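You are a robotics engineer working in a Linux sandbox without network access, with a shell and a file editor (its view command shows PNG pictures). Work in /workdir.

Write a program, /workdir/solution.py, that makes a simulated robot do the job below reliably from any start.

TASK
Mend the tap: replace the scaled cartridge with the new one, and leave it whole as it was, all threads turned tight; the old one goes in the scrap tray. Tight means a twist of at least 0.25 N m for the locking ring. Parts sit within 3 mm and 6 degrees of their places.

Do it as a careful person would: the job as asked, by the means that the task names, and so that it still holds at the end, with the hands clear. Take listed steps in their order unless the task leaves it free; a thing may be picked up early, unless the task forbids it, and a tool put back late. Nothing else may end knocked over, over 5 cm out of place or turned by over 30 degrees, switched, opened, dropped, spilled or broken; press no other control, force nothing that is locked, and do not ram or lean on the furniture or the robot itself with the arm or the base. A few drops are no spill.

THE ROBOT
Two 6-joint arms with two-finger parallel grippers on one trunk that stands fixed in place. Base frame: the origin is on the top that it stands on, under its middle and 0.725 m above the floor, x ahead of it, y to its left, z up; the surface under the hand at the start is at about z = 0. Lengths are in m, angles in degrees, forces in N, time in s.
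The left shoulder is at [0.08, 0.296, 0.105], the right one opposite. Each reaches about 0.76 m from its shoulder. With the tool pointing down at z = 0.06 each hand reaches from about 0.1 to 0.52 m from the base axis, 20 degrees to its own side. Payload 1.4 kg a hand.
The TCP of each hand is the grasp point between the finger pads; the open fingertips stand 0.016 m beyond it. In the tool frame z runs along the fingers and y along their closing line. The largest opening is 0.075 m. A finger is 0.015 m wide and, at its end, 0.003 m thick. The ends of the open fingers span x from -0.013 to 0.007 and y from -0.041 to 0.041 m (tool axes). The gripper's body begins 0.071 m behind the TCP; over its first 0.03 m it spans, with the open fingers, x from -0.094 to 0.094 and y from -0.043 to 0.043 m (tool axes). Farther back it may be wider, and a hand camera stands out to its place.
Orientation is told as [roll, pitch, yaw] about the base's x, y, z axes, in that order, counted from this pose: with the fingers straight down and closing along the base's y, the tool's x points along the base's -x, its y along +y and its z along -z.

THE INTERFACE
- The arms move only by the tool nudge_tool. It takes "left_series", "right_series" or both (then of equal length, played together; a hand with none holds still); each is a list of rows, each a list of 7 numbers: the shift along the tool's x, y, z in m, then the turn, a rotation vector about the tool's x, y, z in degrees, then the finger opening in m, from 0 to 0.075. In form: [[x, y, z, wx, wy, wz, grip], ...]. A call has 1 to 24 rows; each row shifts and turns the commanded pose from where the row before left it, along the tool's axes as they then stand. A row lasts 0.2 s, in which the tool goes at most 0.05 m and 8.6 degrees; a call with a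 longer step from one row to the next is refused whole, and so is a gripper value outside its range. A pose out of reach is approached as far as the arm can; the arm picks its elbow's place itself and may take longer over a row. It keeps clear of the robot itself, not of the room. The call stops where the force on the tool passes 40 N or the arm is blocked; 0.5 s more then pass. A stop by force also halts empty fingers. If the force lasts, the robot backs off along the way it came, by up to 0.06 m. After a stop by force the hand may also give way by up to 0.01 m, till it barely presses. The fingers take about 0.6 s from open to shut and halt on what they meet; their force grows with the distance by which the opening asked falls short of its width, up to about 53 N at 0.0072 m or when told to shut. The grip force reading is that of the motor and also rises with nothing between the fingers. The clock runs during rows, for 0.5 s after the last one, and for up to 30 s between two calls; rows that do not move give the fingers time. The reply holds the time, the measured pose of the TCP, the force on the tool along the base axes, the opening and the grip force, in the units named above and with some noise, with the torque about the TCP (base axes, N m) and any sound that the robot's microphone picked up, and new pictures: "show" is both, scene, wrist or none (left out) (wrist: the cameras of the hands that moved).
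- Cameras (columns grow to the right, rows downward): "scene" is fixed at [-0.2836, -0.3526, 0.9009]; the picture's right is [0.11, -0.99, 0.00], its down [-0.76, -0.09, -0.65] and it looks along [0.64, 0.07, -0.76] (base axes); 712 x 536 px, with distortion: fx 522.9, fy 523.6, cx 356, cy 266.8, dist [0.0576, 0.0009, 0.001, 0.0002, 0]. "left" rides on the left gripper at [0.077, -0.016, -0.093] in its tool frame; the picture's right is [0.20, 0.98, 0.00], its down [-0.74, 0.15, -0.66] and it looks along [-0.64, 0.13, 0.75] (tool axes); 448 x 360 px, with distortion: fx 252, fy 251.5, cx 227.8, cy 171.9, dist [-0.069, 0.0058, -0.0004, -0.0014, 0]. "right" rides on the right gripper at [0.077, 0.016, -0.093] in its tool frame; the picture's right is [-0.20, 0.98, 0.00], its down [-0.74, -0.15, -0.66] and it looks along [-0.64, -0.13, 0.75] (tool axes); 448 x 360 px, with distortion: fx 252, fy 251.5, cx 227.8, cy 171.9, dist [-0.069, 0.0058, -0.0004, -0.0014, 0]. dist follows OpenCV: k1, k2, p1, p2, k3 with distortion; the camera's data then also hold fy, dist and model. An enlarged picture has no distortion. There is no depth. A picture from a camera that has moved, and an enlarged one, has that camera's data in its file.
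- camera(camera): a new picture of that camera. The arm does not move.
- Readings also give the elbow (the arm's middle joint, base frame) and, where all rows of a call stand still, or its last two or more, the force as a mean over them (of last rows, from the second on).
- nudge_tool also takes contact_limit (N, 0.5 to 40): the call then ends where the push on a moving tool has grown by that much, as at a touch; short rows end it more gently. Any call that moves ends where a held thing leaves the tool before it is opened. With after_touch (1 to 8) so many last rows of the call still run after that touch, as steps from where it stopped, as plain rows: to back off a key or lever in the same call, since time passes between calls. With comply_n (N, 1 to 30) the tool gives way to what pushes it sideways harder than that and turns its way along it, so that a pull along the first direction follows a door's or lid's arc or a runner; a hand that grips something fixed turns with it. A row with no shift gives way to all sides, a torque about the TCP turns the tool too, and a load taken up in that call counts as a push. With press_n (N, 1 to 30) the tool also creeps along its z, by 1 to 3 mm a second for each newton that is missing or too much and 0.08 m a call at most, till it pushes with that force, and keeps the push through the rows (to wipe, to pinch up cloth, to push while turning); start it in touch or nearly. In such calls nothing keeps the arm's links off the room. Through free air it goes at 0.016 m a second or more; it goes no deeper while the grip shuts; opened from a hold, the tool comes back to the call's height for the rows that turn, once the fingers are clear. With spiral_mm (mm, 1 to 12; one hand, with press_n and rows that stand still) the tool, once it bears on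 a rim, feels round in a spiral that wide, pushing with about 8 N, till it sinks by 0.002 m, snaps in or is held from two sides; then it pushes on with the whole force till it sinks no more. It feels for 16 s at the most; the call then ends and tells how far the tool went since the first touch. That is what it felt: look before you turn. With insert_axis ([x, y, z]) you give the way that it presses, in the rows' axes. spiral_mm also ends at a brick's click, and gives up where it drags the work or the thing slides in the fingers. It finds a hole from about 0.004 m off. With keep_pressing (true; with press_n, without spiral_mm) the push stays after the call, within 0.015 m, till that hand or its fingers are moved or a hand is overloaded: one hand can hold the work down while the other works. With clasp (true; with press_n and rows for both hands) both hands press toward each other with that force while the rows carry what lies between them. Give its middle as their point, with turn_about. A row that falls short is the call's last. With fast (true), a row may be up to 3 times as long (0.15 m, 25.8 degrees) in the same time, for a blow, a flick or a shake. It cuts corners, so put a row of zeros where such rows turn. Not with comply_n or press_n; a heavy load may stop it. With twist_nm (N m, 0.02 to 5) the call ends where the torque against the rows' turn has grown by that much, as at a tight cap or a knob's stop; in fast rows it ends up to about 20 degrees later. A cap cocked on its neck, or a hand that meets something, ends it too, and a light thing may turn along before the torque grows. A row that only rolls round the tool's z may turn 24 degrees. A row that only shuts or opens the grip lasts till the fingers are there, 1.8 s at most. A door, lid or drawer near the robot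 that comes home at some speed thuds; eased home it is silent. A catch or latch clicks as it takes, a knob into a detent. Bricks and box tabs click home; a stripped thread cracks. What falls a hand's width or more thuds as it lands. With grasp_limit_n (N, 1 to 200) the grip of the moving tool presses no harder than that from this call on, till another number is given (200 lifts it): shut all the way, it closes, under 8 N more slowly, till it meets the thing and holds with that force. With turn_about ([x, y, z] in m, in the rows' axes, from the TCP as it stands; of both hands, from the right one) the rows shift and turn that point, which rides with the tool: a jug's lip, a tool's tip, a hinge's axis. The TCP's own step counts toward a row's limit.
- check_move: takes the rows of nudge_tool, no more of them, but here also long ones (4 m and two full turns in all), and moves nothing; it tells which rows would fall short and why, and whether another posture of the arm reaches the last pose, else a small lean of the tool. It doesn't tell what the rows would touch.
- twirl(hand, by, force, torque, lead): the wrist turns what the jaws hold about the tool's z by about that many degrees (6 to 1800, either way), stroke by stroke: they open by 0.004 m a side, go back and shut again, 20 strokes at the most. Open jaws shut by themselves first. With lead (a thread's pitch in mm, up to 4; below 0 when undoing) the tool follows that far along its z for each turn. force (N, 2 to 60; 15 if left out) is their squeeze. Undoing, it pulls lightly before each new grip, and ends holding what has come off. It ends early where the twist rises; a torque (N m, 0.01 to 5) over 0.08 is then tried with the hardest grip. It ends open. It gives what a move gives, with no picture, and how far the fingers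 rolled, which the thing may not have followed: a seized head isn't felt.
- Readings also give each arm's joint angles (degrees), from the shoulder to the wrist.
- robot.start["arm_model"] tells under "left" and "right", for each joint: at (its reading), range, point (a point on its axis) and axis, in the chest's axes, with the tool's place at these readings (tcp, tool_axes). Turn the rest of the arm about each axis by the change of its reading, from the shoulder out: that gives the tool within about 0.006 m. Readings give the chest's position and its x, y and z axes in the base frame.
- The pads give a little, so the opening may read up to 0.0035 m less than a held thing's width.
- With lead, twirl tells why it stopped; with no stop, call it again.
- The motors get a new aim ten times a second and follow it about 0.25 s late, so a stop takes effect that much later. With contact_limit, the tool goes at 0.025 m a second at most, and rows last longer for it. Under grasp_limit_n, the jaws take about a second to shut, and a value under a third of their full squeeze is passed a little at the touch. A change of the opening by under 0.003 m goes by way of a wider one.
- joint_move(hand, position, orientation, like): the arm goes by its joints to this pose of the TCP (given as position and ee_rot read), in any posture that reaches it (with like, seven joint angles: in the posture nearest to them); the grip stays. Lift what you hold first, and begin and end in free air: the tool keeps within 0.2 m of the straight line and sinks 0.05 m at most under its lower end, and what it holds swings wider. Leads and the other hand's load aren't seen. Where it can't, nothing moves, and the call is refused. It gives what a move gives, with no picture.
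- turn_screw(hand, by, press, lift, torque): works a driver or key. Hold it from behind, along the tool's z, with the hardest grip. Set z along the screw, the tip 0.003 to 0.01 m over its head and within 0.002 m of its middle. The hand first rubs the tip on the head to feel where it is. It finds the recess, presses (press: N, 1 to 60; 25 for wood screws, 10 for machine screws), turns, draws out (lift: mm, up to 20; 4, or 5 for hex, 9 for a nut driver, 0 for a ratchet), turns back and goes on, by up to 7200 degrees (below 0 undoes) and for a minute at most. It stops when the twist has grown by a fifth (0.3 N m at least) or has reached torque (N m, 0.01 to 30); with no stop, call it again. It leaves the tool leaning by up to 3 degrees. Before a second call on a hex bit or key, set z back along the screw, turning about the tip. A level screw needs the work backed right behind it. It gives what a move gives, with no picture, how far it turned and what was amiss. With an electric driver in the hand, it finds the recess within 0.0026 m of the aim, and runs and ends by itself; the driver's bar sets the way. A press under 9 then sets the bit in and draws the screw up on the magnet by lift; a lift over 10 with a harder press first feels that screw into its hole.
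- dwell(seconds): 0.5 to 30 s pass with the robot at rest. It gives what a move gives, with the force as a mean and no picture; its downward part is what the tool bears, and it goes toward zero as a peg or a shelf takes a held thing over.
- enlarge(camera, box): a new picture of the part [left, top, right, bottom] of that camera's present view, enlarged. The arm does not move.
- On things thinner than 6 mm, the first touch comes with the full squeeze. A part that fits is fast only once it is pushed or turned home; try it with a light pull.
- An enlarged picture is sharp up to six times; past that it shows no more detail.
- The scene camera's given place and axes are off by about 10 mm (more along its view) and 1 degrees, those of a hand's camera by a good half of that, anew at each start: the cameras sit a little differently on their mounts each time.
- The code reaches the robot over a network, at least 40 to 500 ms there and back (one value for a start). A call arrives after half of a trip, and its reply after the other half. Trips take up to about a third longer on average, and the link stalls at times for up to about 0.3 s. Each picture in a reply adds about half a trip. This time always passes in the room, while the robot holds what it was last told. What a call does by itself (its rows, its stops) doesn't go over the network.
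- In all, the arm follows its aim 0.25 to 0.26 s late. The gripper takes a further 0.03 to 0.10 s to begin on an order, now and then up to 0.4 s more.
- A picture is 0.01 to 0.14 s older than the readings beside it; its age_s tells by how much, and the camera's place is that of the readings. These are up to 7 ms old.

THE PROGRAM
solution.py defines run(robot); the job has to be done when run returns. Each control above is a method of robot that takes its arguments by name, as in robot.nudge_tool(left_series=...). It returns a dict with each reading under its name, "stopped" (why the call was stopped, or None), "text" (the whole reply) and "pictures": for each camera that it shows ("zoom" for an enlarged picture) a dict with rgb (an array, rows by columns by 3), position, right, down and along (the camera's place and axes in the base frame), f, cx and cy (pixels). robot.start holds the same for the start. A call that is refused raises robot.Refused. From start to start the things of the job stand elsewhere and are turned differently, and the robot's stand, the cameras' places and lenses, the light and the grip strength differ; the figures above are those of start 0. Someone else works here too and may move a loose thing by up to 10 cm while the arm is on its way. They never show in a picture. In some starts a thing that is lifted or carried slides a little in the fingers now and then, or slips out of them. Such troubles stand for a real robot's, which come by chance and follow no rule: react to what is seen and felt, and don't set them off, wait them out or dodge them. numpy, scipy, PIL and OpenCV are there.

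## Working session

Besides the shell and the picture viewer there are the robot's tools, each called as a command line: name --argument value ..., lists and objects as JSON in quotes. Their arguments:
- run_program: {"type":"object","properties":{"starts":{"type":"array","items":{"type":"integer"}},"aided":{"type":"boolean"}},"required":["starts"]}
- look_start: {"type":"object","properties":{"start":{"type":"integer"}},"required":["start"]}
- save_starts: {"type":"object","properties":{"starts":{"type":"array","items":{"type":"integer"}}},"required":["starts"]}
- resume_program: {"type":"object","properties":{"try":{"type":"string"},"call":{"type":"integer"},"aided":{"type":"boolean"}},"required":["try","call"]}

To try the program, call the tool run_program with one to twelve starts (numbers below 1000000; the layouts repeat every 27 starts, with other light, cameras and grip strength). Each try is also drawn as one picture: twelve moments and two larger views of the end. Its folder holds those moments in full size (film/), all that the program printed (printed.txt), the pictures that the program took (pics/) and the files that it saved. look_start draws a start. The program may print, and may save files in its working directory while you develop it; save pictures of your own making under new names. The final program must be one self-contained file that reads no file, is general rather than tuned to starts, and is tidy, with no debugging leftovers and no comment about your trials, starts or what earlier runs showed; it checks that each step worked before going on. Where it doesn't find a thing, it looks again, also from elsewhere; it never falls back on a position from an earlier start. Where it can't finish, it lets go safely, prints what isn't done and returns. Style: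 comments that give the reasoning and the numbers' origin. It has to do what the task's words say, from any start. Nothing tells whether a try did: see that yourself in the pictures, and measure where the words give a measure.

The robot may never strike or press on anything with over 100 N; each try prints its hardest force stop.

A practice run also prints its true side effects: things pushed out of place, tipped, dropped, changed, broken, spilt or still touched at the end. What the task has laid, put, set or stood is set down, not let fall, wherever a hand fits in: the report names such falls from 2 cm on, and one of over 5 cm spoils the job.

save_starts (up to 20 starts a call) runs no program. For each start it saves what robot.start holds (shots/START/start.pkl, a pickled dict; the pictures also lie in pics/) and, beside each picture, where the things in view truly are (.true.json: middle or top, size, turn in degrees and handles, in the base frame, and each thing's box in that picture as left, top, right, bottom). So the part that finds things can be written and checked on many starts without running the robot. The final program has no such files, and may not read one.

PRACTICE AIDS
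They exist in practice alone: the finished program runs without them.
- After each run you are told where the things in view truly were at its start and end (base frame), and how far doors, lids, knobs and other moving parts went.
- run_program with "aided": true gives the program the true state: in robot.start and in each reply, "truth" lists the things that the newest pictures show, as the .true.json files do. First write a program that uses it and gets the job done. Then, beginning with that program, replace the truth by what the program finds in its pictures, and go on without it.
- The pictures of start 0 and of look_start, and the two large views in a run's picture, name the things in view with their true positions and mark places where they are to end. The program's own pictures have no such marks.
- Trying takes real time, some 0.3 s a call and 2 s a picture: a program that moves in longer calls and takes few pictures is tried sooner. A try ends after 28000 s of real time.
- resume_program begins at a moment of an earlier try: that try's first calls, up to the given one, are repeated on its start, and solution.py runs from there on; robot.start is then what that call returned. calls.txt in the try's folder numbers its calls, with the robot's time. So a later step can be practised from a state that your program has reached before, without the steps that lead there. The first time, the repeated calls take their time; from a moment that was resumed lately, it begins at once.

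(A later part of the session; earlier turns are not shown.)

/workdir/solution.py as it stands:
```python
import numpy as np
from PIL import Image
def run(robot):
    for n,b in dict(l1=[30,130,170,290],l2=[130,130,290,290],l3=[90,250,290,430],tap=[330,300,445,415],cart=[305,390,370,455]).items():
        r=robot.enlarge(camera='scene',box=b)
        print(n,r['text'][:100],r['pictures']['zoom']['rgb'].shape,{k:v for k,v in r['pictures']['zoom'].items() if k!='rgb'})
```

View /workdir/pics/a.png

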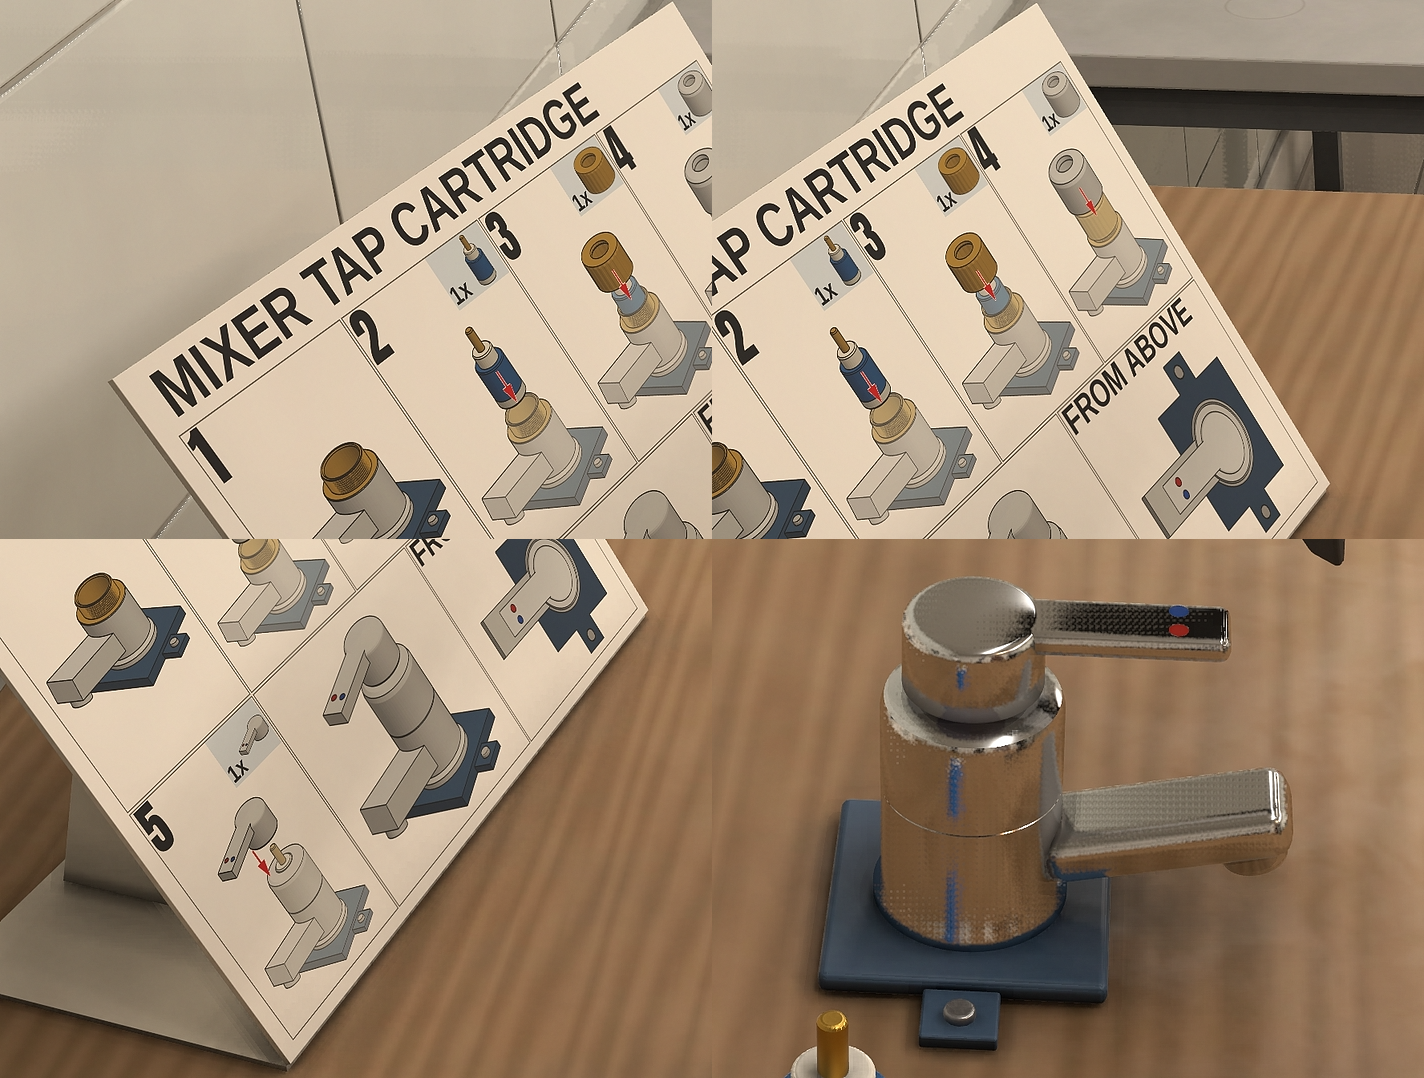

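View /workdir/pics/b.png

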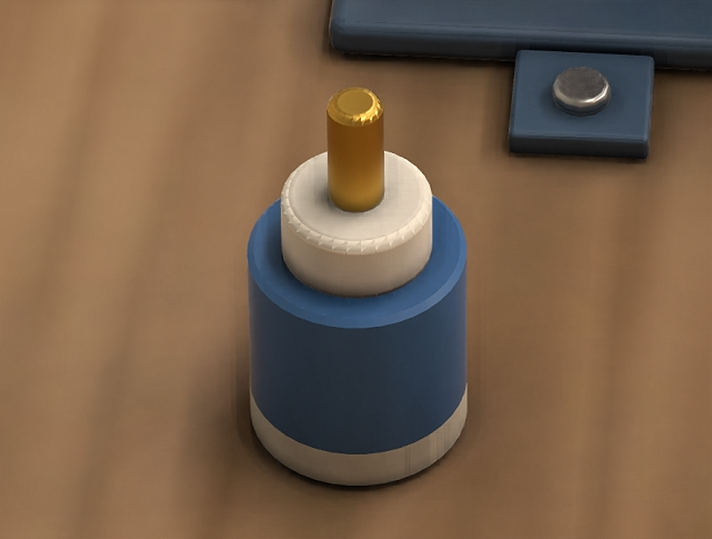

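```bash
mkdir -p /workdir/dev && cd /workdir
cat > dev/kin.py <<'E'
import numpy as np
from scipy.spatial.transform import Rotation as Rot
R0=np.diag([-1.,1.,-1.])
def rot(v): return Rot.from_rotvec(v).as_matrix()
def rz(d): return rot([0,0,np.radians(d)])
def R_of(e): return Rot.from_euler('xyz',e,degrees=True).as_matrix()@R0
def e_of(R): return Rot.from_matrix(R@R0).as_euler('xyz',degrees=True)
class Kin:
    def __init__(s,start,hand):
        m=start['arm_model'][hand]; k=[0,1,3,4,5,6]
        c=np.array(start['chest position'])
        s.at=np.array(m['at'])[k]; s.rng=np.array(m['range'])[k]
        s.pt=np.array(m['point'])[k]+c; s.ax=np.array(m['axis'])[k]; s.ax/=np.linalg.norm(s.ax,axis=1)[:,None]
        s.tcp=np.array(m['tcp'])+c; s.R=Rot.from_matrix(np.array(m['tool_axes']).T).as_matrix()
    def fk(s,q):
        R=np.eye(3);t=np.zeros(3);P=[];A=[]
        for i in range(6):
            P.append(R@s.pt[i]+t);A.append(R@s.ax[i])
            Q=rot(s.ax[i]*np.radians(q[i]-s.at[i]))
            t=t+R@(s.pt[i]-Q@s.pt[i]);R=R@Q
        return R@s.tcp+t,R@s.R,np.array(P),np.array(A)
    def ik(s,p,R,q0=None):
        q=np.array(s.at if q0 is None else q0,float)
        for _ in range(100):
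            a,B,P,A=s.fk(q)
            e=np.r_[p-a,0.2*Rot.from_matrix(R@B.T).as_rotvec()]
            if np.linalg.norm(e)<1e-5: break
            J=np.vstack([np.cross(A,a-P).T,0.2*A.T])
            d=np.degrees(np.linalg.solve(J.T@J+1e-5*np.eye(6),J.T@e))
            q=np.clip(q+d*min(1,15/np.abs(d).max()),s.rng[:,0],s.rng[:,1])
        return q,np.linalg.norm(e)
E
cat > dev/t1.py <<'E'
import pickle,sys
sys.path.insert(0,'/workdir/dev')
from kin import *
np.set_printoptions(precision=3,suppress=True,linewidth=200)
s=pickle.load(open('/workdir/shots/0/start.pkl','rb'))
k=Kin(s,'right')
for z in (0.03,0.07,0.12,0.16,0.2,0.25,0.3):
    ok=[r for r in np.arange(0.04,0.7,0.01) if k.ik(np.array([0.06+r,-0.3,z]),R0)[1]<1e-3]
    print(z,min(ok) if ok else None,max(ok) if ok else None, k.ik(np.array([0.06+.3,-0.3,z]),R0)[0])
for i in range(27):
    s=pickle.load(open(f'/workdir/shots/{i}/start.pkl','rb'))
    p=s['pictures']
    print(i,s['left_position'],s['right_position'],s['left_ee_rot'],s['right_ee_rot'],p['scene']['position'],p['scene']['f'],p['right']['f'],p['right']['rgb'].shape[:2],s['arm_model']['right']['point'][0])
E
python3 dev/t1.py
```

```text
0.03 0.04 0.4600000000000001 [ -0.018  19.057 104.204  56.73   90.003  -0.016]
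0.07 0.04 0.43000000000000005 [-0.018 16.782 97.819 65.39  90.003 -0.017]
0.12 0.060000000000000005 0.39000000000000007 [-0.018 15.766 87.713 76.513 90.003 -0.016]
0.16 0.12000000000000002 0.32 [-0.018 16.571 77.544 85.877 90.003 -0.016]
0.2 None None [-0.018 19.556 63.417 88.    90.003 -0.016]
0.25 None None [-0.018 37.292  2.    88.    90.003 -0.017]
0.3 None None [-0.017 24.953 18.58  84.397 90.002 -0.017]
0 [0.2948, 0.2441, 0.1472] [0.3978, -0.2964, 0.122] [0.0, 1.4, -0.1] [0.3, 1.1, 0.1] [-0.284 -0.353  0.901] 522.9 252.0 (360, 448) [0.06, -0.3, -0.0409]
1 [0.3969, 0.2972, 0.1167] [0.3961, -0.2964, 0.1223] [-0.2, 0.8, 0.1] [0.3, 1.6, 0.0] [-0.42  -0.225  0.823] 510.8 252.0 (360, 448) [0.06, -0.3, -0.0409]
2 [0.3983, 0.2968, 0.1164] [0.3973, -0.2965, 0.1216] [-0.3, 0.6, -0.1] [0.3, 1.4, 0.1] [-1.305  1.034  1.374] 705.7 252.0 (360, 448) [0.06, -0.3, -0.0409]
3 [0.3963, 0.2969, 0.1152] [0.3988, -0.2967, 0.1213] [-0.2, 0.9, 0.1] [0.2, 1.0, 0.1] [0.168 0.599 0.861] 571.9 252.0 (360, 448) [0.06, -0.3, -0.0409]
4 [0.3969, 0.2964, 0.1258] [0.3051, -0.2973, 0.1282] [-0.2, 0.9, 0.0] [0.2, 0.4, 0.0] [-0.416 -0.096  0.676] 568.9 252.0 (360, 448) [0.06, -0.3, -0.0409]
5 [0.3967, 0.2965, 0.1168] [0.3962, -0.2968, 0.122] [-0.3, 0.7, 0.0] [0.2, 1.6, 0.0] [-0.483  0.036  0.7  ] 513.5 252.0 (360, 448) [0.06, -0.3, -0.0409]
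6 [0.3949, 0.297, 0.1208] [0.3967, -0.297, 0.1222] [-0.2, 1.1, 0.1] [0.3, 1.4, -0.1] [-0.123  0.454  0.821] 701.1 252.0 (360, 448) [0.06, -0.3, -0.0409]
7 [0.3961, 0.2963, 0.1228] [0.3048, -0.2968, 0.1276] [-0.3, 1.0, 0.0] [0.2, 0.6, 0.0] [ 0.128 -0.25   1.127] 560.9 252.0 (360, 448) [0.06, -0.3, -0.0409]
8 [0.3052, 0.297, 0.1259] [0.3973, -0.2966, 0.1278] [-0.2, 0.4, 0.0] [0.2, 1.1, -0.1] [-0.452 -0.062  0.758] 529.0 252.0 (360, 448) [0.06, -0.3, -0.0409]
9 [0.3956, 0.2965, 0.123] [0.293, -0.3749, 0.1271] [-0.3, 1.0, 0.0] [0.5, 0.4, 0.3] [-0.274  0.327  0.693] 705.7 252.0 (360, 448) [0.06, -0.3, -0.0409]
10 [0.3965, 0.2964, 0.1195] [0.3926, -0.2964, 0.1246] [-0.2, 0.9, 0.0] [0.3, 2.1, 0.1] [-0.388 -0.613  1.086] 705.7 252.0 (360, 448) [0.06, -0.3, -0.0409]
11 [0.3976, 0.2962, 0.1163] [0.398, -0.2966, 0.1218] [-0.4, 0.6, -0.1] [0.2, 1.2, 0.0] [0.722 0.878 1.46 ] 705.7 252.0 (360, 448) [0.06, -0.3, -0.0409]
12 [0.3935, 0.2968, 0.1183] [0.396, -0.2967, 0.1225] [-0.3, 1.6, 0.0] [0.2, 1.6, 0.0] [-0.099 -0.281  0.907] 677.5 252.0 (360, 448) [0.06, -0.3, -0.0409]
13 [0.393, 0.298, 0.1161] [0.3971, -0.2968, 0.1221] [-0.2, 2.1, 0.3] [0.2, 1.4, -0.1] [-0.685 -0.239  1.047] 689.6 252.0 (360, 448) [0.06, -0.3, -0.0409]
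14 [0.2888, 0.3752, 0.1319] [0.396, -0.2962, 0.1262] [-0.1, 1.3, 0.1] [0.3, 1.0, 0.1] [-0.525 -0.122  0.704] 519.8 252.0 (360, 448) [0.06, -0.3, -0.0409]
15 [0.3971, 0.2971, 0.1254] [0.3039, -0.2969, 0.1262] [-0.2, 0.7, 0.1] [0.3, 1.0, 0.0] [-0.623 -0.34   1.161] 705.7 252.0 (360, 448) [0.06, -0.3, -0.0409]
16 [0.3053, 0.2969, 0.1317] [0.3963, -0.2964, 0.1268] [-0.2, 0.4, 0.0] [0.3, 0.9, 0.0] [ 0.385 -1.287  1.479] 705.7 252.0 (360, 448) [0.06, -0.3, -0.0409]
17 [0.3981, 0.2965, 0.1113] [0.3969, -0.2968, 0.1219] [-0.3, 0.5, -0.1] [0.2, 1.4, 0.0] [-0.177 -0.518  0.961] 516.6 252.0 (360, 448) [0.06, -0.3, -0.0409]
18 [0.3969, 0.2966, 0.1174] [0.3972, -0.2969, 0.1222] [-0.3, 0.7, -0.1] [0.3, 1.4, 0.8] [-0.602 -1.021  1.371] 705.7 252.0 (360, 448) [0.06, -0.3, -0.0409]
19 [0.3963, 0.2968, 0.1165] [0.3961, -0.2962, 0.122] [-0.2, 0.9, 0.0] [0.2, 1.6, -0.4] [-0.224 -0.309  1.007] 519.3 252.0 (360, 448) [0.06, -0.3, -0.0409]
20 [0.3975, 0.2967, 0.1171] [0.3966, -0.297, 0.1218] [-0.3, 0.7, 0.0] [0.1, 1.5, -0.3] [-0.841  0.97   1.025] 705.7 252.0 (360, 448) [0.06, -0.3, -0.0409]
21 [0.2913, 0.3743, 0.1281] [0.3969, -0.2969, 0.122] [-0.3, 0.2, -0.1] [0.2, 1.5, 0.0] [-1.175  0.032  1.219] 705.7 252.0 (360, 448) [0.06, -0.3, -0.0409]
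22 [0.3044, 0.2972, 0.1379] [0.3018, -0.2979, 0.1289] [-0.2, 0.8, 0.1] [-0.1, 1.1, 0.1] [-0.237  0.303  0.75 ] 705.7 252.0 (360, 448) [0.06, -0.3, -0.0409]
23 [0.3056, 0.2967, 0.1177] [0.3964, -0.2969, 0.1217] [-0.3, 0.3, 0.0] [0.4, 1.6, 0.8] [-0.396  0.147  0.862] 614.4 252.0 (360, 448) [0.06, -0.3, -0.0409]
24 [0.3954, 0.2968, 0.1095] [0.3981, -0.2968, 0.1265] [-0.2, 1.1, 0.1] [0.2, 0.1, -0.2] [-0.36   0.303  0.786] 645.5 252.0 (360, 448) [0.06, -0.3, -0.0409]
25 [0.2914, 0.3758, 0.1303] [0.3969, -0.2968, 0.125] [0.1, 0.5, 0.0] [0.1, 0.7, -0.1] [-0.559 -0.033  0.72 ] 666.0 252.0 (360, 448) [0.06, -0.3, -0.0409]
26 [0.3875, 0.2206, 0.1256] [0.3046, -0.2966, 0.1275] [-0.1, 0.8, -0.1] [0.2, 0.6, 0.0] [-0.316  0.165  0.65 ] 583.7 252.0 (360, 448) [0.06, -0.3, -0.0409]
```

```bash
cd /workdir && cat > dev/mv.py <<'E'
import pickle
LOG=[]
class Arm:
    def __init__(s,robot,hand):
        s.robot=robot;s.h=hand;s.r=robot.start;s.grip=min(0.075,s.r[hand+'_opening'])
        s.cp,s.cR=s.pose()
    def pose(s):
        return np.array(s.r[s.h+'_position']),R_of(s.r[s.h+'_ee_rot'])
    def note(s,tag):
        r=s.r;h=s.h
        p,R=s.pose()
        print(f"{tag:10s} t={r['time']:.1f} p={p*1000} e={r[h+'_ee_rot']} cmd-p={(s.cp-p)*1000} cR={np.degrees(Rot.from_matrix(s.cR@R.T).as_rotvec())} F={r[h+'_wrist_force']} T={r[h+'_ft_torque']} o={r[h+'_opening']} g={r[h+'_grasp_force']} st={r['stopped']}")
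        extra=[l for l in r['text'].split('\n') if not l.startswith(('left_','right_','time','chest'))]
        if extra: print('    ',extra)
    def call(s,name,**k):
        s.r=getattr(s.robot,name)(**k); LOG.append((name,k,s.r)); return s.r
    def rows(s,p,R,step=0.02,turn=8.):
        rv=Rot.from_matrix(s.cR.T@R).as_rotvec()
        n=int(max(1,np.ceil(np.linalg.norm(p-s.cp)/step),np.ceil(np.degrees(np.linalg.norm(rv))/turn)))
        out=[];d=(p-s.cp)/n;C=s.cR
        for i in range(n):
            out.append([*map(float,C.T@d),*map(float,np.degrees(rv/n)),s.grip]);C=C@rot(rv/n)
        s.cp,s.cR=np.array(p,float),R
        return out
    def cmd(s,p,R=None,step=0.02,turn=8.,tag='cmd',still=0,**k):
        rows=s.rows(np.array(p,float),s.cR if R is None else R,step,turn)+[[0,0,0,0,0,0,s.grip]]*still
        for i in range(0,len(rows),24):
            s.call('nudge_tool',**{s.h+'_series':rows[i:i+24]},**k)
        s.note(tag)
    def goto(s,p,R,n=4,tol=0.0005,**k):
        for i in range(n):
            a,B=s.pose()
            if np.linalg.norm(p-a)<tol and np.linalg.norm(Rot.from_matrix(R@B.T).as_rotvec())<0.005: break
            s.cmd(s.cp+p-a,R@B.T@s.cR,tag='goto%d'%i,**k)
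    def fingers(s,g,**k):
        s.grip=g; s.cmd(s.cp,tag='fingers',**k)
    def look(s,box=None,cam=None):
        cam=cam or s.h
        r=s.robot.camera(camera=cam) if box is None else s.robot.enlarge(camera=cam,box=box)
        LOG.append(('look',dict(cam=cam,box=box,joints=s.r[s.h+'_joint angles'],p=s.r[s.h+'_position'],e=s.r[s.h+'_ee_rot']),r))
        return r
def truth(r):
    for t in r.get('truth',[]) if isinstance(r.get('truth',[]),list) else r['truth']['things']:
        if t['name'] not in('leaflet','scrap tray'): print('   TRUE',{k:v for k,v in t.items() if k!='box'})
def proj(pic,X):
    d=np.array(X)-pic['position']
    z=d@pic['along'];return np.array([pic['cx']+pic['f']*(d@pic['right'])/z,pic['cy']+pic['f']*(d@pic['down'])/z])
def boxat(pic,X,half):
    u=proj(pic,X);h=half*pic['f']/((np.array(X)-pic['position'])@pic['along'])
    H,W=pic['rgb'].shape[:2]
    return [int(max(0,u[0]-h*W/H)),int(max(0,u[1]-h)),int(min(W,u[0]+h*W/H)),int(min(H,u[1]+h))]
def save(): pickle.dump(LOG,open('log.pkl','wb'))
np.set_printoptions(precision=1,suppress=True,linewidth=250)
E
cat > dev/e1.py <<'E'
def run(robot):
    print(robot.start['truth'])
    a=Arm(robot,'right')
    a.note('start')
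    for i in range(2): a.cmd(a.cp,tag='zero')
    T=np.array([0.301,-0.124,0])
    a.cmd(a.cp+[-0.04,0,0.04],tag='up')
    R=rz(45)@R0
    a.goto(T+[0,0,0.15],R,n=6)
    r=a.look();truth(r);print(r.keys())
    pic=r['pictures']['right']
    a.look(boxat(pic,T+[0,0,0.05],0.08))
    for d in ([1,0,0],[1,0,0],[1,0,0],[-1,0,0],[-1,0,0],[-1,0,0],[-1,0,0],[-1,0,0],[-1,0,0],[0,1,0],[0,1,0],[0,1,0],[0,-1,0],[0,-1,0],[0,-1,0],[0,-1,0],[0,0,-1],[0,0,-1],[0,0,-1],[0,0,-1],[0,0,-1],[0,0,-1],[0,0,-1],[0,0,-1]):
        a.cmd(a.cp+np.array(d)*0.002,tag=str(d))
    save()
E
cat dev/kin.py dev/mv.py dev/e1.py > solution.py
```

```text
(no output)
```

run_program --starts '[0]' --aided true

```text
start 0: the program ran to its end; ended at 38 s after 34 calls; force stops 0; side effects: none; picture: runs/004_start0/film.png
truly, at the start (base frame, m): new cartridge middle [0.151, 0.062, 0.033], turned -75.0 degrees; cover dome middle [0.301, -0.124, 0.07], turned -45.0 degrees; tap handle middle [0.281, -0.144, 0.103], turned -45.0 degrees; scrap tray top [0.433, -0.524, 0.004], turned -76.0 degrees; scrap tray middle [0.433, -0.524, 0.011], turned -76.0 degrees; leaflet middle [0.557, 0.132, 0.133], turned -34.0 degrees
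truly, at the end (base frame, m): new cartridge middle [0.151, 0.062, 0.033], turned -75.0 degrees; cover dome middle [0.301, -0.124, 0.07], turned -45.0 degrees; tap handle middle [0.281, -0.144, 0.103], turned -45.0 degrees; scrap tray top [0.433, -0.524, 0.004], turned -76.0 degrees; leaflet middle [0.557, 0.132, 0.133], turned -34.0 degrees; scrap tray middle [0.433, -0.524, 0.011], turned -76.0 degrees
0.1 st=None
     ["right joints allow a turn about the tool's z of: [130.0, -110.0]"]
[0, -1, 0] t=27.7 p=[ 295.9 -123.1  149.2] e=[0.0, 0.4, 44.7] cmd-p=[-0.5 -0.3  0.5] cR=[ 0.4 -0.2  0.1] F=[0.6, 0.5, 0.1] T=[-0.01, 0.01, 0.01] o=0.0749 g=0.0 st=None
     ["right joints allow a turn about the tool's z of: [130.0, -110.0]"]
[0, -1, 0] t=28.8 p=[ 295.4 -125.4  148.7] e=[0.0, 0.5, 44.7] cmd-p=[0. 0. 1.] cR=[ 0.5 -0.2  0.1] F=[-1.1, -0.9, -1.8] T=[0.04, -0.02, -0.05] o=0.0749 g=0.1 st=None
     ["right joints allow a turn about the tool's z of: [130.0, -110.0]"]
[0, 0, -1] t=29.9 p=[ 295.4 -125.9  147. ] e=[0.0, 0.5, 44.7] cmd-p=[0.  0.5 0.7] cR=[ 0.5 -0.2  0.1] F=[-0.6, 0.2, -1.1] T=[-0.01, 0.01, -0.03] o=0.0749 g=0.1 st=None
     ["right joints allow a turn about the tool's z of: [130.0, -110.0]"]
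[0, 0, -1] t=31.0 p=[ 296.2 -125.8  145.7] e=[0.0, 0.4, 44.7] cmd-p=[-0.8  0.4  0. ] cR=[ 0.4 -0.2  0.1] F=[1.3, 0.9, 0.3] T=[-0.06, 0.05, 0.01] o=0.0749 g=0.1 st=None
     ["right joints allow a turn about the tool's z of: [130.0, -110.0]"]
[0, 0, -1] t=32.0 p=[ 296.1 -125.8  143.1] e=[0.0, 0.4, 44.7] cmd-p=[-0.7  0.4  0.6] cR=[ 0.4 -0.2  0.1] F=[0.2, 0.8, 0.3] T=[-0.02, 0.01, -0.03] o=0.0749 g=0.1 st=None
     ["right joints allow a turn about the tool's z of: [130.0, -110.0]"]
[0, 0, -1] t=33.2 p=[ 296.3 -125.5  141.4] e=[0.0, 0.4, 44.7] cmd-p=[-0.9  0.1  0.3] cR=[ 0.4 -0.2  0.1] F=[3.5, 2.1, 0.9] T=[-0.02, 0.01, -0.03] o=0.0749 g=0.1 st=None
     ["right joints allow a turn about the tool's z of: [130.0, -110.0]"]
[0, 0, -1] t=34.4 p=[ 295.3 -125.6  139.3] e=[0.0, 0.4, 44.8] cmd-p=[0.1 0.2 0.4] cR=[ 0.4 -0.2 -0. ] F=[2.4, 2.4, 0.8] T=[-0.02, 0.02, 0.0] o=0.0749 g=0.1 st=None
     ["right joints allow a turn about the tool's z of: [130.0, -110.0]"]
[0, 0, -1] t=35.5 p=[ 295.4 -125.7  136.4] e=[0.0, 0.5, 44.7] cmd-p=[0.  0.3 1.3] cR=[ 0.5 -0.2  0.1] F=[1.0, 1.5, -0.1] T=[-0.04, 0.01, 0.03] o=0.0749 g=0.1 st=None
     ["right joints allow a turn about the tool's z of: [130.0, -110.0]"]
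[0, 0, -1] t=36.5 p=[ 295.5 -125.9  134.7] e=[0.0, 0.5, 44.7] cmd-p=[-0.1  0.5  1. ] cR=[ 0.5 -0.2  0.1] F=[0.2, 1.4, 0.9] T=[0.01, 0.01, -0.02] o=0.0749 g=0.0 st=None
     ["right joints allow a turn about the tool's z of: [130.0, -110.0]"]
[0, 0, -1] t=37.6 p=[ 295.7 -125.4  132.3] e=[0.0, 0.5, 44.7] cmd-p=[-0.3  0.   1.4] cR=[ 0.5 -0.2  0.1] F=[0.7, 1.7, 1.2] T=[-0.01, 0.03, 0.02] o=0.0749 g=0.1 st=None
     ["right joints allow a turn about the tool's z of: [130.0, -110.0]"]
```

```bash
cd /workdir; ls runs/004_start0 runs/004_start0/pics; grep -v 'joints allow' runs/004_start0/printed.txt | cut -c1-330 | head -32
```

```text
runs/004_start0:
calls.txt
film
film.png
log.pkl
pics
printed.txt
solution.py

runs/004_start0/pics:
000_left.json
000_left.png
000_right.json
000_right.png
000_scene.json
000_scene.png
010_right.json
010_right.png
011_zoom.json
011_zoom.png
[{'name': 'new cartridge', 'centre': [0.151, 0.062, 0.033], 'size': [0.035, 0.035, 0.066], 'yaw': -75.0, 'tilt': 0, 'foot_top_z': [0.0, 0.066]}, {'name': 'cover dome', 'centre': [0.301, -0.124, 0.07], 'size': [0.057, 0.057, 0.036], 'yaw': -45.0, 'tilt': 0, 'foot_top_z': [0.052, 0.088]}, {'name': 'tap handle', 'centre': [0.281, -
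start      t=0.0 p=[ 397.8 -296.4  122. ] e=[0.3, 1.1, 0.1] cmd-p=[0. 0. 0.] cR=[0. 0. 0.] F=[0.1, -1.0, -0.2] T=[-0.01, -0.04, -0.02] o=0.0749 g=0.0 st=None
zero       t=0.9 p=[ 397.8 -296.1  122. ] e=[0.3, 1.1, 0.1] cmd-p=[ 0.  -0.3  0. ] cR=[0. 0. 0.] F=[0.8, 0.3, 1.5] T=[0.01, 0.0, -0.02] o=0.0749 g=0.1 st=None
zero       t=2.0 p=[ 397.8 -296.1  122. ] e=[0.3, 1.1, 0.1] cmd-p=[ 0.  -0.3  0. ] cR=[0. 0. 0.] F=[0.1, 0.0, -1.2] T=[0.02, -0.04, 0.03] o=0.0749 g=0.1 st=None
up         t=3.5 p=[ 370.4 -296.4  160.1] e=[0.3, -1.2, 0.1] cmd-p=[-12.6   0.    1.9] cR=[-0.   2.3  0. ] F=[2.3, -0.7, 0.0] T=[-0.02, -0.16, -0.01] o=0.0749 g=0.0 st=None
goto0      t=6.4 p=[ 288.4 -125.3  151. ] e=[0.2, 2.3, 44.5] cmd-p=[0.  1.3 0.9] cR=[-0.1 -0.1  0.5] F=[0.9, -0.1, -1.3] T=[0.01, 0.0, -0.01] o=0.0749 g=0.0 st=None
goto1      t=7.5 p=[ 299.  -123.7  150.6] e=[-0.1, 0.3, 45.6] cmd-p=[2.  1.  0.3] cR=[ 0.1 -0.3 -0.1] F=[-3.2, -2.4, -2.0] T=[0.0, 0.01, -0.03] o=0.0749 g=0.0 st=None
goto2      t=8.5 p=[ 302.  -123.6  150.5] e=[-0.2, -0.3, 45.2] cmd-p=[ 1.   0.6 -0.2] cR=[ 0.1  0.1 -0.3] F=[-0.5, -0.9, -0.7] T=[-0.02, 0.01, -0.01] o=0.0749 g=0.0 st=None
goto3      t=9.7 p=[ 301.6 -124.   150.1] e=[-0.1, 0.0, 44.9] cmd-p=[ 0.4  0.6 -0.3] cR=[ 0.1  0.1 -0.2] F=[0.5, 0.3, 1.5] T=[0.02, -0.01, 0.01] o=0.0749 g=0.0 st=None
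goto4      t=10.8 p=[ 301.2 -124.1  150. ] e=[-0.1, 0.0, 44.9] cmd-p=[ 0.2  0.7 -0.3] cR=[ 0.2  0.2 -0.1] F=[-0.5, -0.3, -0.5] T=[0.02, -0.01, 0.0] o=0.0749 g=0.1 st=None
   TRUE {'name': 'new cartridge', 'centre': [0.151, 0.062, 0.033], 'size': [0.035, 0.035, 0.066], 'yaw': -75.0, 'tilt': 0, 'foot_top_z': [0.0, 0.066]}
   TRUE {'name': 'cover dome', 'centre': [0.301, -0.124, 0.07], 'size': [0.057, 0.057, 0.036], 'yaw': -45.0, 'tilt': 0, 'foot_top_z': [0.052, 0.088]}
   TRUE {'name': 'tap handle', 'centre': [0.281, -0.144, 0.103], 'size': [0.044, 0.1, 0.026], 'yaw': -45.0, 'tilt': 0, 'foot_top_z': [0.089, 0.116]}
dict_keys(['stopped', 'text', 'taken', 'truth', 'pictures'])
[1, 0, 0]  t=12.9 p=[ 302.5 -124.1  149.3] e=[-0.1, 0.1, 44.8] cmd-p=[0.9 0.7 0.4] cR=[ 0.3  0.1 -0. ] F=[-1.4, -0.1, -0.5] T=[-0.02, 0.0, 0.02] o=0.0749 g=0.0 st=None
[1, 0, 0]  t=13.9 p=[ 304.9 -123.7  149.5] e=[-0.1, 0.0, 44.7] cmd-p=[0.5 0.3 0.2] cR=[0.2 0.2 0.1] F=[-1.5, -0.4, -1.5] T=[-0.02, 0.0, -0.02] o=0.0749 g=0.0 st=None
[1, 0, 0]  t=15.0 p=[ 306.9 -123.3  150.3] e=[-0.1, -0.1, 44.7] cmd-p=[ 0.5 -0.1 -0.6] cR=[0.1 0.3 0.1] F=[-3.1, -1.7, -2.8] T=[-0.02, -0.02, -0.04] o=0.0749 g=0.0 st=None
[-1, 0, 0] t=16.0 p=[ 306.5 -122.4  150.6] e=[-0.1, -0.1, 44.7] cmd-p=[-1.1 -1.  -0.9] cR=[0.1 0.3 0.1] F=[0.5, 0.5, 1.7] T=[-0.01, -0.01, -0.02] o=0.0749 g=0.1 st=None
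[-1, 0, 0] t=17.1 p=[ 303.6 -123.3  148.4] e=[0.0, 0.4, 44.8] cmd-p=[-0.2 -0.1  1.3] cR=[ 0.4 -0.2 -0. ] F=[1.9, 1.0, 1.0] T=[0.01, 0.01, 0.02] o=0.0749 g=0.2 st=None
[-1, 0, 0] t=18.2 p=[ 302.7 -124.1  148.9] e=[0.0, 0.4, 44.8] cmd-p=[-1.3  0.7  0.8] cR=[ 0.4 -0.2 -0. ] F=[1.0, 1.5, 0.4] T=[-0.03, 0.01, 0.0] o=0.0749 g=0.1 st=None
[-1, 0, 0] t=19.3 p=[ 300.5 -123.7  149.3] e=[0.0, 0.4, 44.7] cmd-p=[-1.1  0.3  0.4] cR=[ 0.4 -0.2  0.1] F=[1.4, 0.2, 0.7] T=[0.0, -0.02, 0.04] o=0.0749 g=0.2 st=None
[-1, 0, 0] t=20.3 p=[ 298.4 -124.4  148.6] e=[0.0, 0.4, 44.8] cmd-p=[-1.   1.   1.1] cR=[ 0.4 -0.2 -0. ] F=[1.9, 0.1, 0.8] T=[-0.02, 0.01, 0.05] o=0.0749 g=0.0 st=None
[-1, 0, 0] t=21.4 p=[ 295.8 -124.   149. ] e=[0.0, 0.4, 44.8] cmd-p=[-0.4  0.6  0.7] cR=[ 0.4 -0.2 -0. ] F=[2.6, 1.9, 2.5] T=[-0.02, 0.03, 0.03] o=0.0749 g=0.1 st=None
[0, 1, 0]  t=22.5 p=[ 294.9 -123.4  148.5] e=[0.0, 0.5, 44.8] cmd-p=[0.5 2.  1.2] cR=[ 0.5 -0.2 -0. ] F=[0.0, -1.0, -0.7] T=[0.0, 0.03, 0.04] o=0.0749 g=0.0 st=None
[0, 1, 0]  t=23.5 p=[ 295.1 -121.2  149.9] e=[0.0, 0.1, 44.8] cmd-p=[ 0.3  1.8 -0.2] cR=[ 0.2  0.1 -0. ] F=[-0.7, -0.6, -1.6] T=[-0.01, -0.04, 0.02] o=0.0749 g=0.2 st=None
[0, 1, 0]  t=24.6 p=[ 296.3 -119.9  149.8] e=[0.0, 0.1, 44.8] cmd-p=[-0.9  2.5 -0.1] cR=[ 0.2  0.1 -0. ] F=[-1.0, -1.4, -1.3] T=[0.01, 0.01, -0.01] o=0.0749 g=0.2 st=None
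[0, -1, 0] t=25.6 p=[ 296.3 -119.9  150. ] e=[0.0, 0.0, 44.8] cmd-p=[-0.9  0.5 -0.3] cR=[ 0.1  0.1 -0. ] F=[0.1, 0.6, -0.3] T=[0.02, -0.01, 0.01] o=0.0749 g=0.0 st=None
[0, -1, 0] t=26.7 p=[ 296.2 -121.9  149.7] e=[0.0, 0.2, 44.6] cmd-p=[-0.8  0.5  0. ] cR=[ 0.3 -0.   0.2] F=[0.8, 1.9, 1.0] T=[-0.03, -0.01, -0.03] o=0.0749 g=0.1 st=None
[0, -1, 0] t=27.7 p=[ 295.9 -123.1  149.2] e=[0.0, 0.4, 44.7] cmd-p=[-0.5 -0.3  0.5] cR=[ 0.4 -0.2  0.1] F=[0.6, 0.5, 0.1] T=[-0.01, 0.01, 0.01] o=0.0749 g=0.0 st=None
[0, -1, 0] t=28.8 p=[ 295.4 -125.4  148.7] e=[0.0, 0.5, 44.7] cmd-p=[0. 0. 1.] cR=[ 0.5 -0.2  0.1] F=[-1.1, -0.9, -1.8] T=[0.04, -0.02, -0.05] o=0.0749 g=0.1 st=None
[0, 0, -1] t=29.9 p=[ 295.4 -125.9  147. ] e=[0.0, 0.5, 44.7] cmd-p=[0.  0.5 0.7] cR=[ 0.5 -0.2  0.1] F=[-0.6, 0.2, -1.1] T=[-0.01, 0.01, -0.03] o=0.0749 g=0.1 st=None
[0, 0, -1] t=31.0 p=[ 296.2 -125.8  145.7] e=[0.0, 0.4, 44.7] cmd-p=[-0.8  0.4  0. ] cR=[ 0.4 -0.2  0.1] F=[1.3, 0.9, 0.3] T=[-0.06, 0.05, 0.01] o=0.0749 g=0.1 st=None
```

```bash
cd /workdir; grep -A1 '^up' runs/004_start0/printed.txt | cut -c1-400; cat > dev/mont.py <<'E'
import cv2,sys,numpy as np,glob
# usage: mont.py out cols height files...
out,cols,H=sys.argv[1],int(sys.argv[2]),int(sys.argv[3])
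ims=[]
for f in sys.argv[4:]:
    im=cv2.imread(f); W=int(H*1.25)
    s=min(H/im.shape[0],W/im.shape[1]); im=cv2.resize(im,None,fx=s,fy=s,interpolation=cv2.INTER_AREA if s<1 else cv2.INTER_CUBIC)
    c=np.zeros((H,W,3),np.uint8);c[:im.shape[0],:im.shape[1]]=im[:H,:W]
    cv2.putText(c,'/'.join(f.split('/')[-3:]).replace('/pics','')[:-4],(3,12),0,0.4,(0,255,255),1);ims.append(c)
while len(ims)%cols: ims.append(np.zeros_like(ims[0]))
cv2.imwrite(out,np.vstack([np.hstack(ims[i:i+cols]) for i in range(0,len(ims),cols)]))
E
python3 dev/mont.py pics/a.png 2 480 runs/004_start0/pics/01*.png; cat runs/004_start0/pics/011_zoom.json; python3 -c "
import cv2;print(cv2.imread('runs/004_start0/pics/011_zoom.png').shape)"
```

```text
up         t=3.5 p=[ 370.4 -296.4  160.1] e=[0.3, -1.2, 0.1] cmd-p=[-12.6   0.    1.9] cR=[-0.   2.3  0. ] F=[2.3, -0.7, 0.0] T=[-0.02, -0.16, -0.01] o=0.0749 g=0.0 st=None
     ["right joints allow a turn about the tool's z of: [120.0, -120.0]"]
{"position": [0.2352, -0.166, 0.244], "right": [-0.5483, 0.8363, -0.0017], "down": [0.6307, 0.4148, 0.6559], "along": [0.5492, 0.3586, -0.7549], "f": 423.4, "cx": 225.4, "cy": 319.6, "age_s": 0.028}(358, 448, 3)
```

View /workdir/pics/a.png

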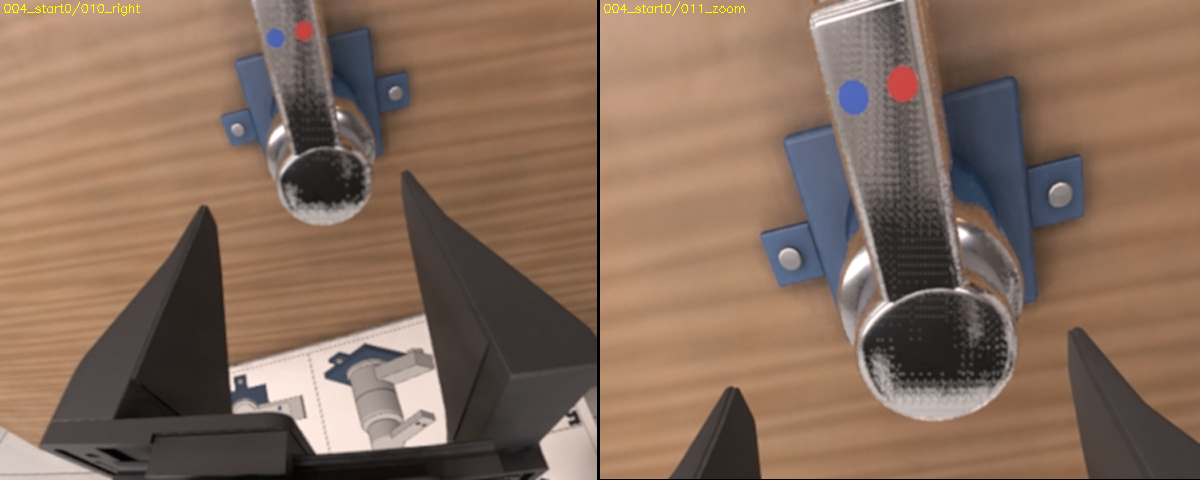

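```bash
cd /workdir
cat > dev/e2.py <<'E'
def run(robot):
    tr={t['name']:t for t in robot.start['truth']}
    T=np.array(tr['cover dome']['centre'][:2]+[0.]);yaw=tr['cover dome']['yaw']
    sc=robot.start['pictures']['scene']
    hand='right' if T[1]<0 else 'left'
    a=Arm(robot,hand)
    a.look(boxat(sc,T+[0,0,0.055],0.085),cam='scene')
    if 'new cartridge' in tr: a.look(boxat(sc,tr['new cartridge']['centre'],0.05),cam='scene')
    a.look([100,90,348,290])
    base=np.array([0.06,-0.3 if hand=='right' else 0.3,0])
    rad=np.degrees(np.arctan2(*(T-base)[1::-1]))
    p,R=a.pose();u=(p-base)*[1,1,0];u/=np.linalg.norm(u)
    a.goto(base+u*0.27+[0,0,0.155],R0,n=1)
    for dy in (0,50,-50):
        R=rz(rad+dy)@R0
        a.goto(T+[0,0,0.15]+R[:,0]*0.02,R,n=2)
        pic=a.look()['pictures'][hand]
        a.look(boxat(pic,T+[0,0,0.03],0.08))
    for g in (0.05,0.025,0.0):
        a.fingers(g,still=2);a.look([100,90,348,290])
    save()
E
cat dev/kin.py dev/mv.py dev/e2.py > solution.py
```

```text
(no output)
```

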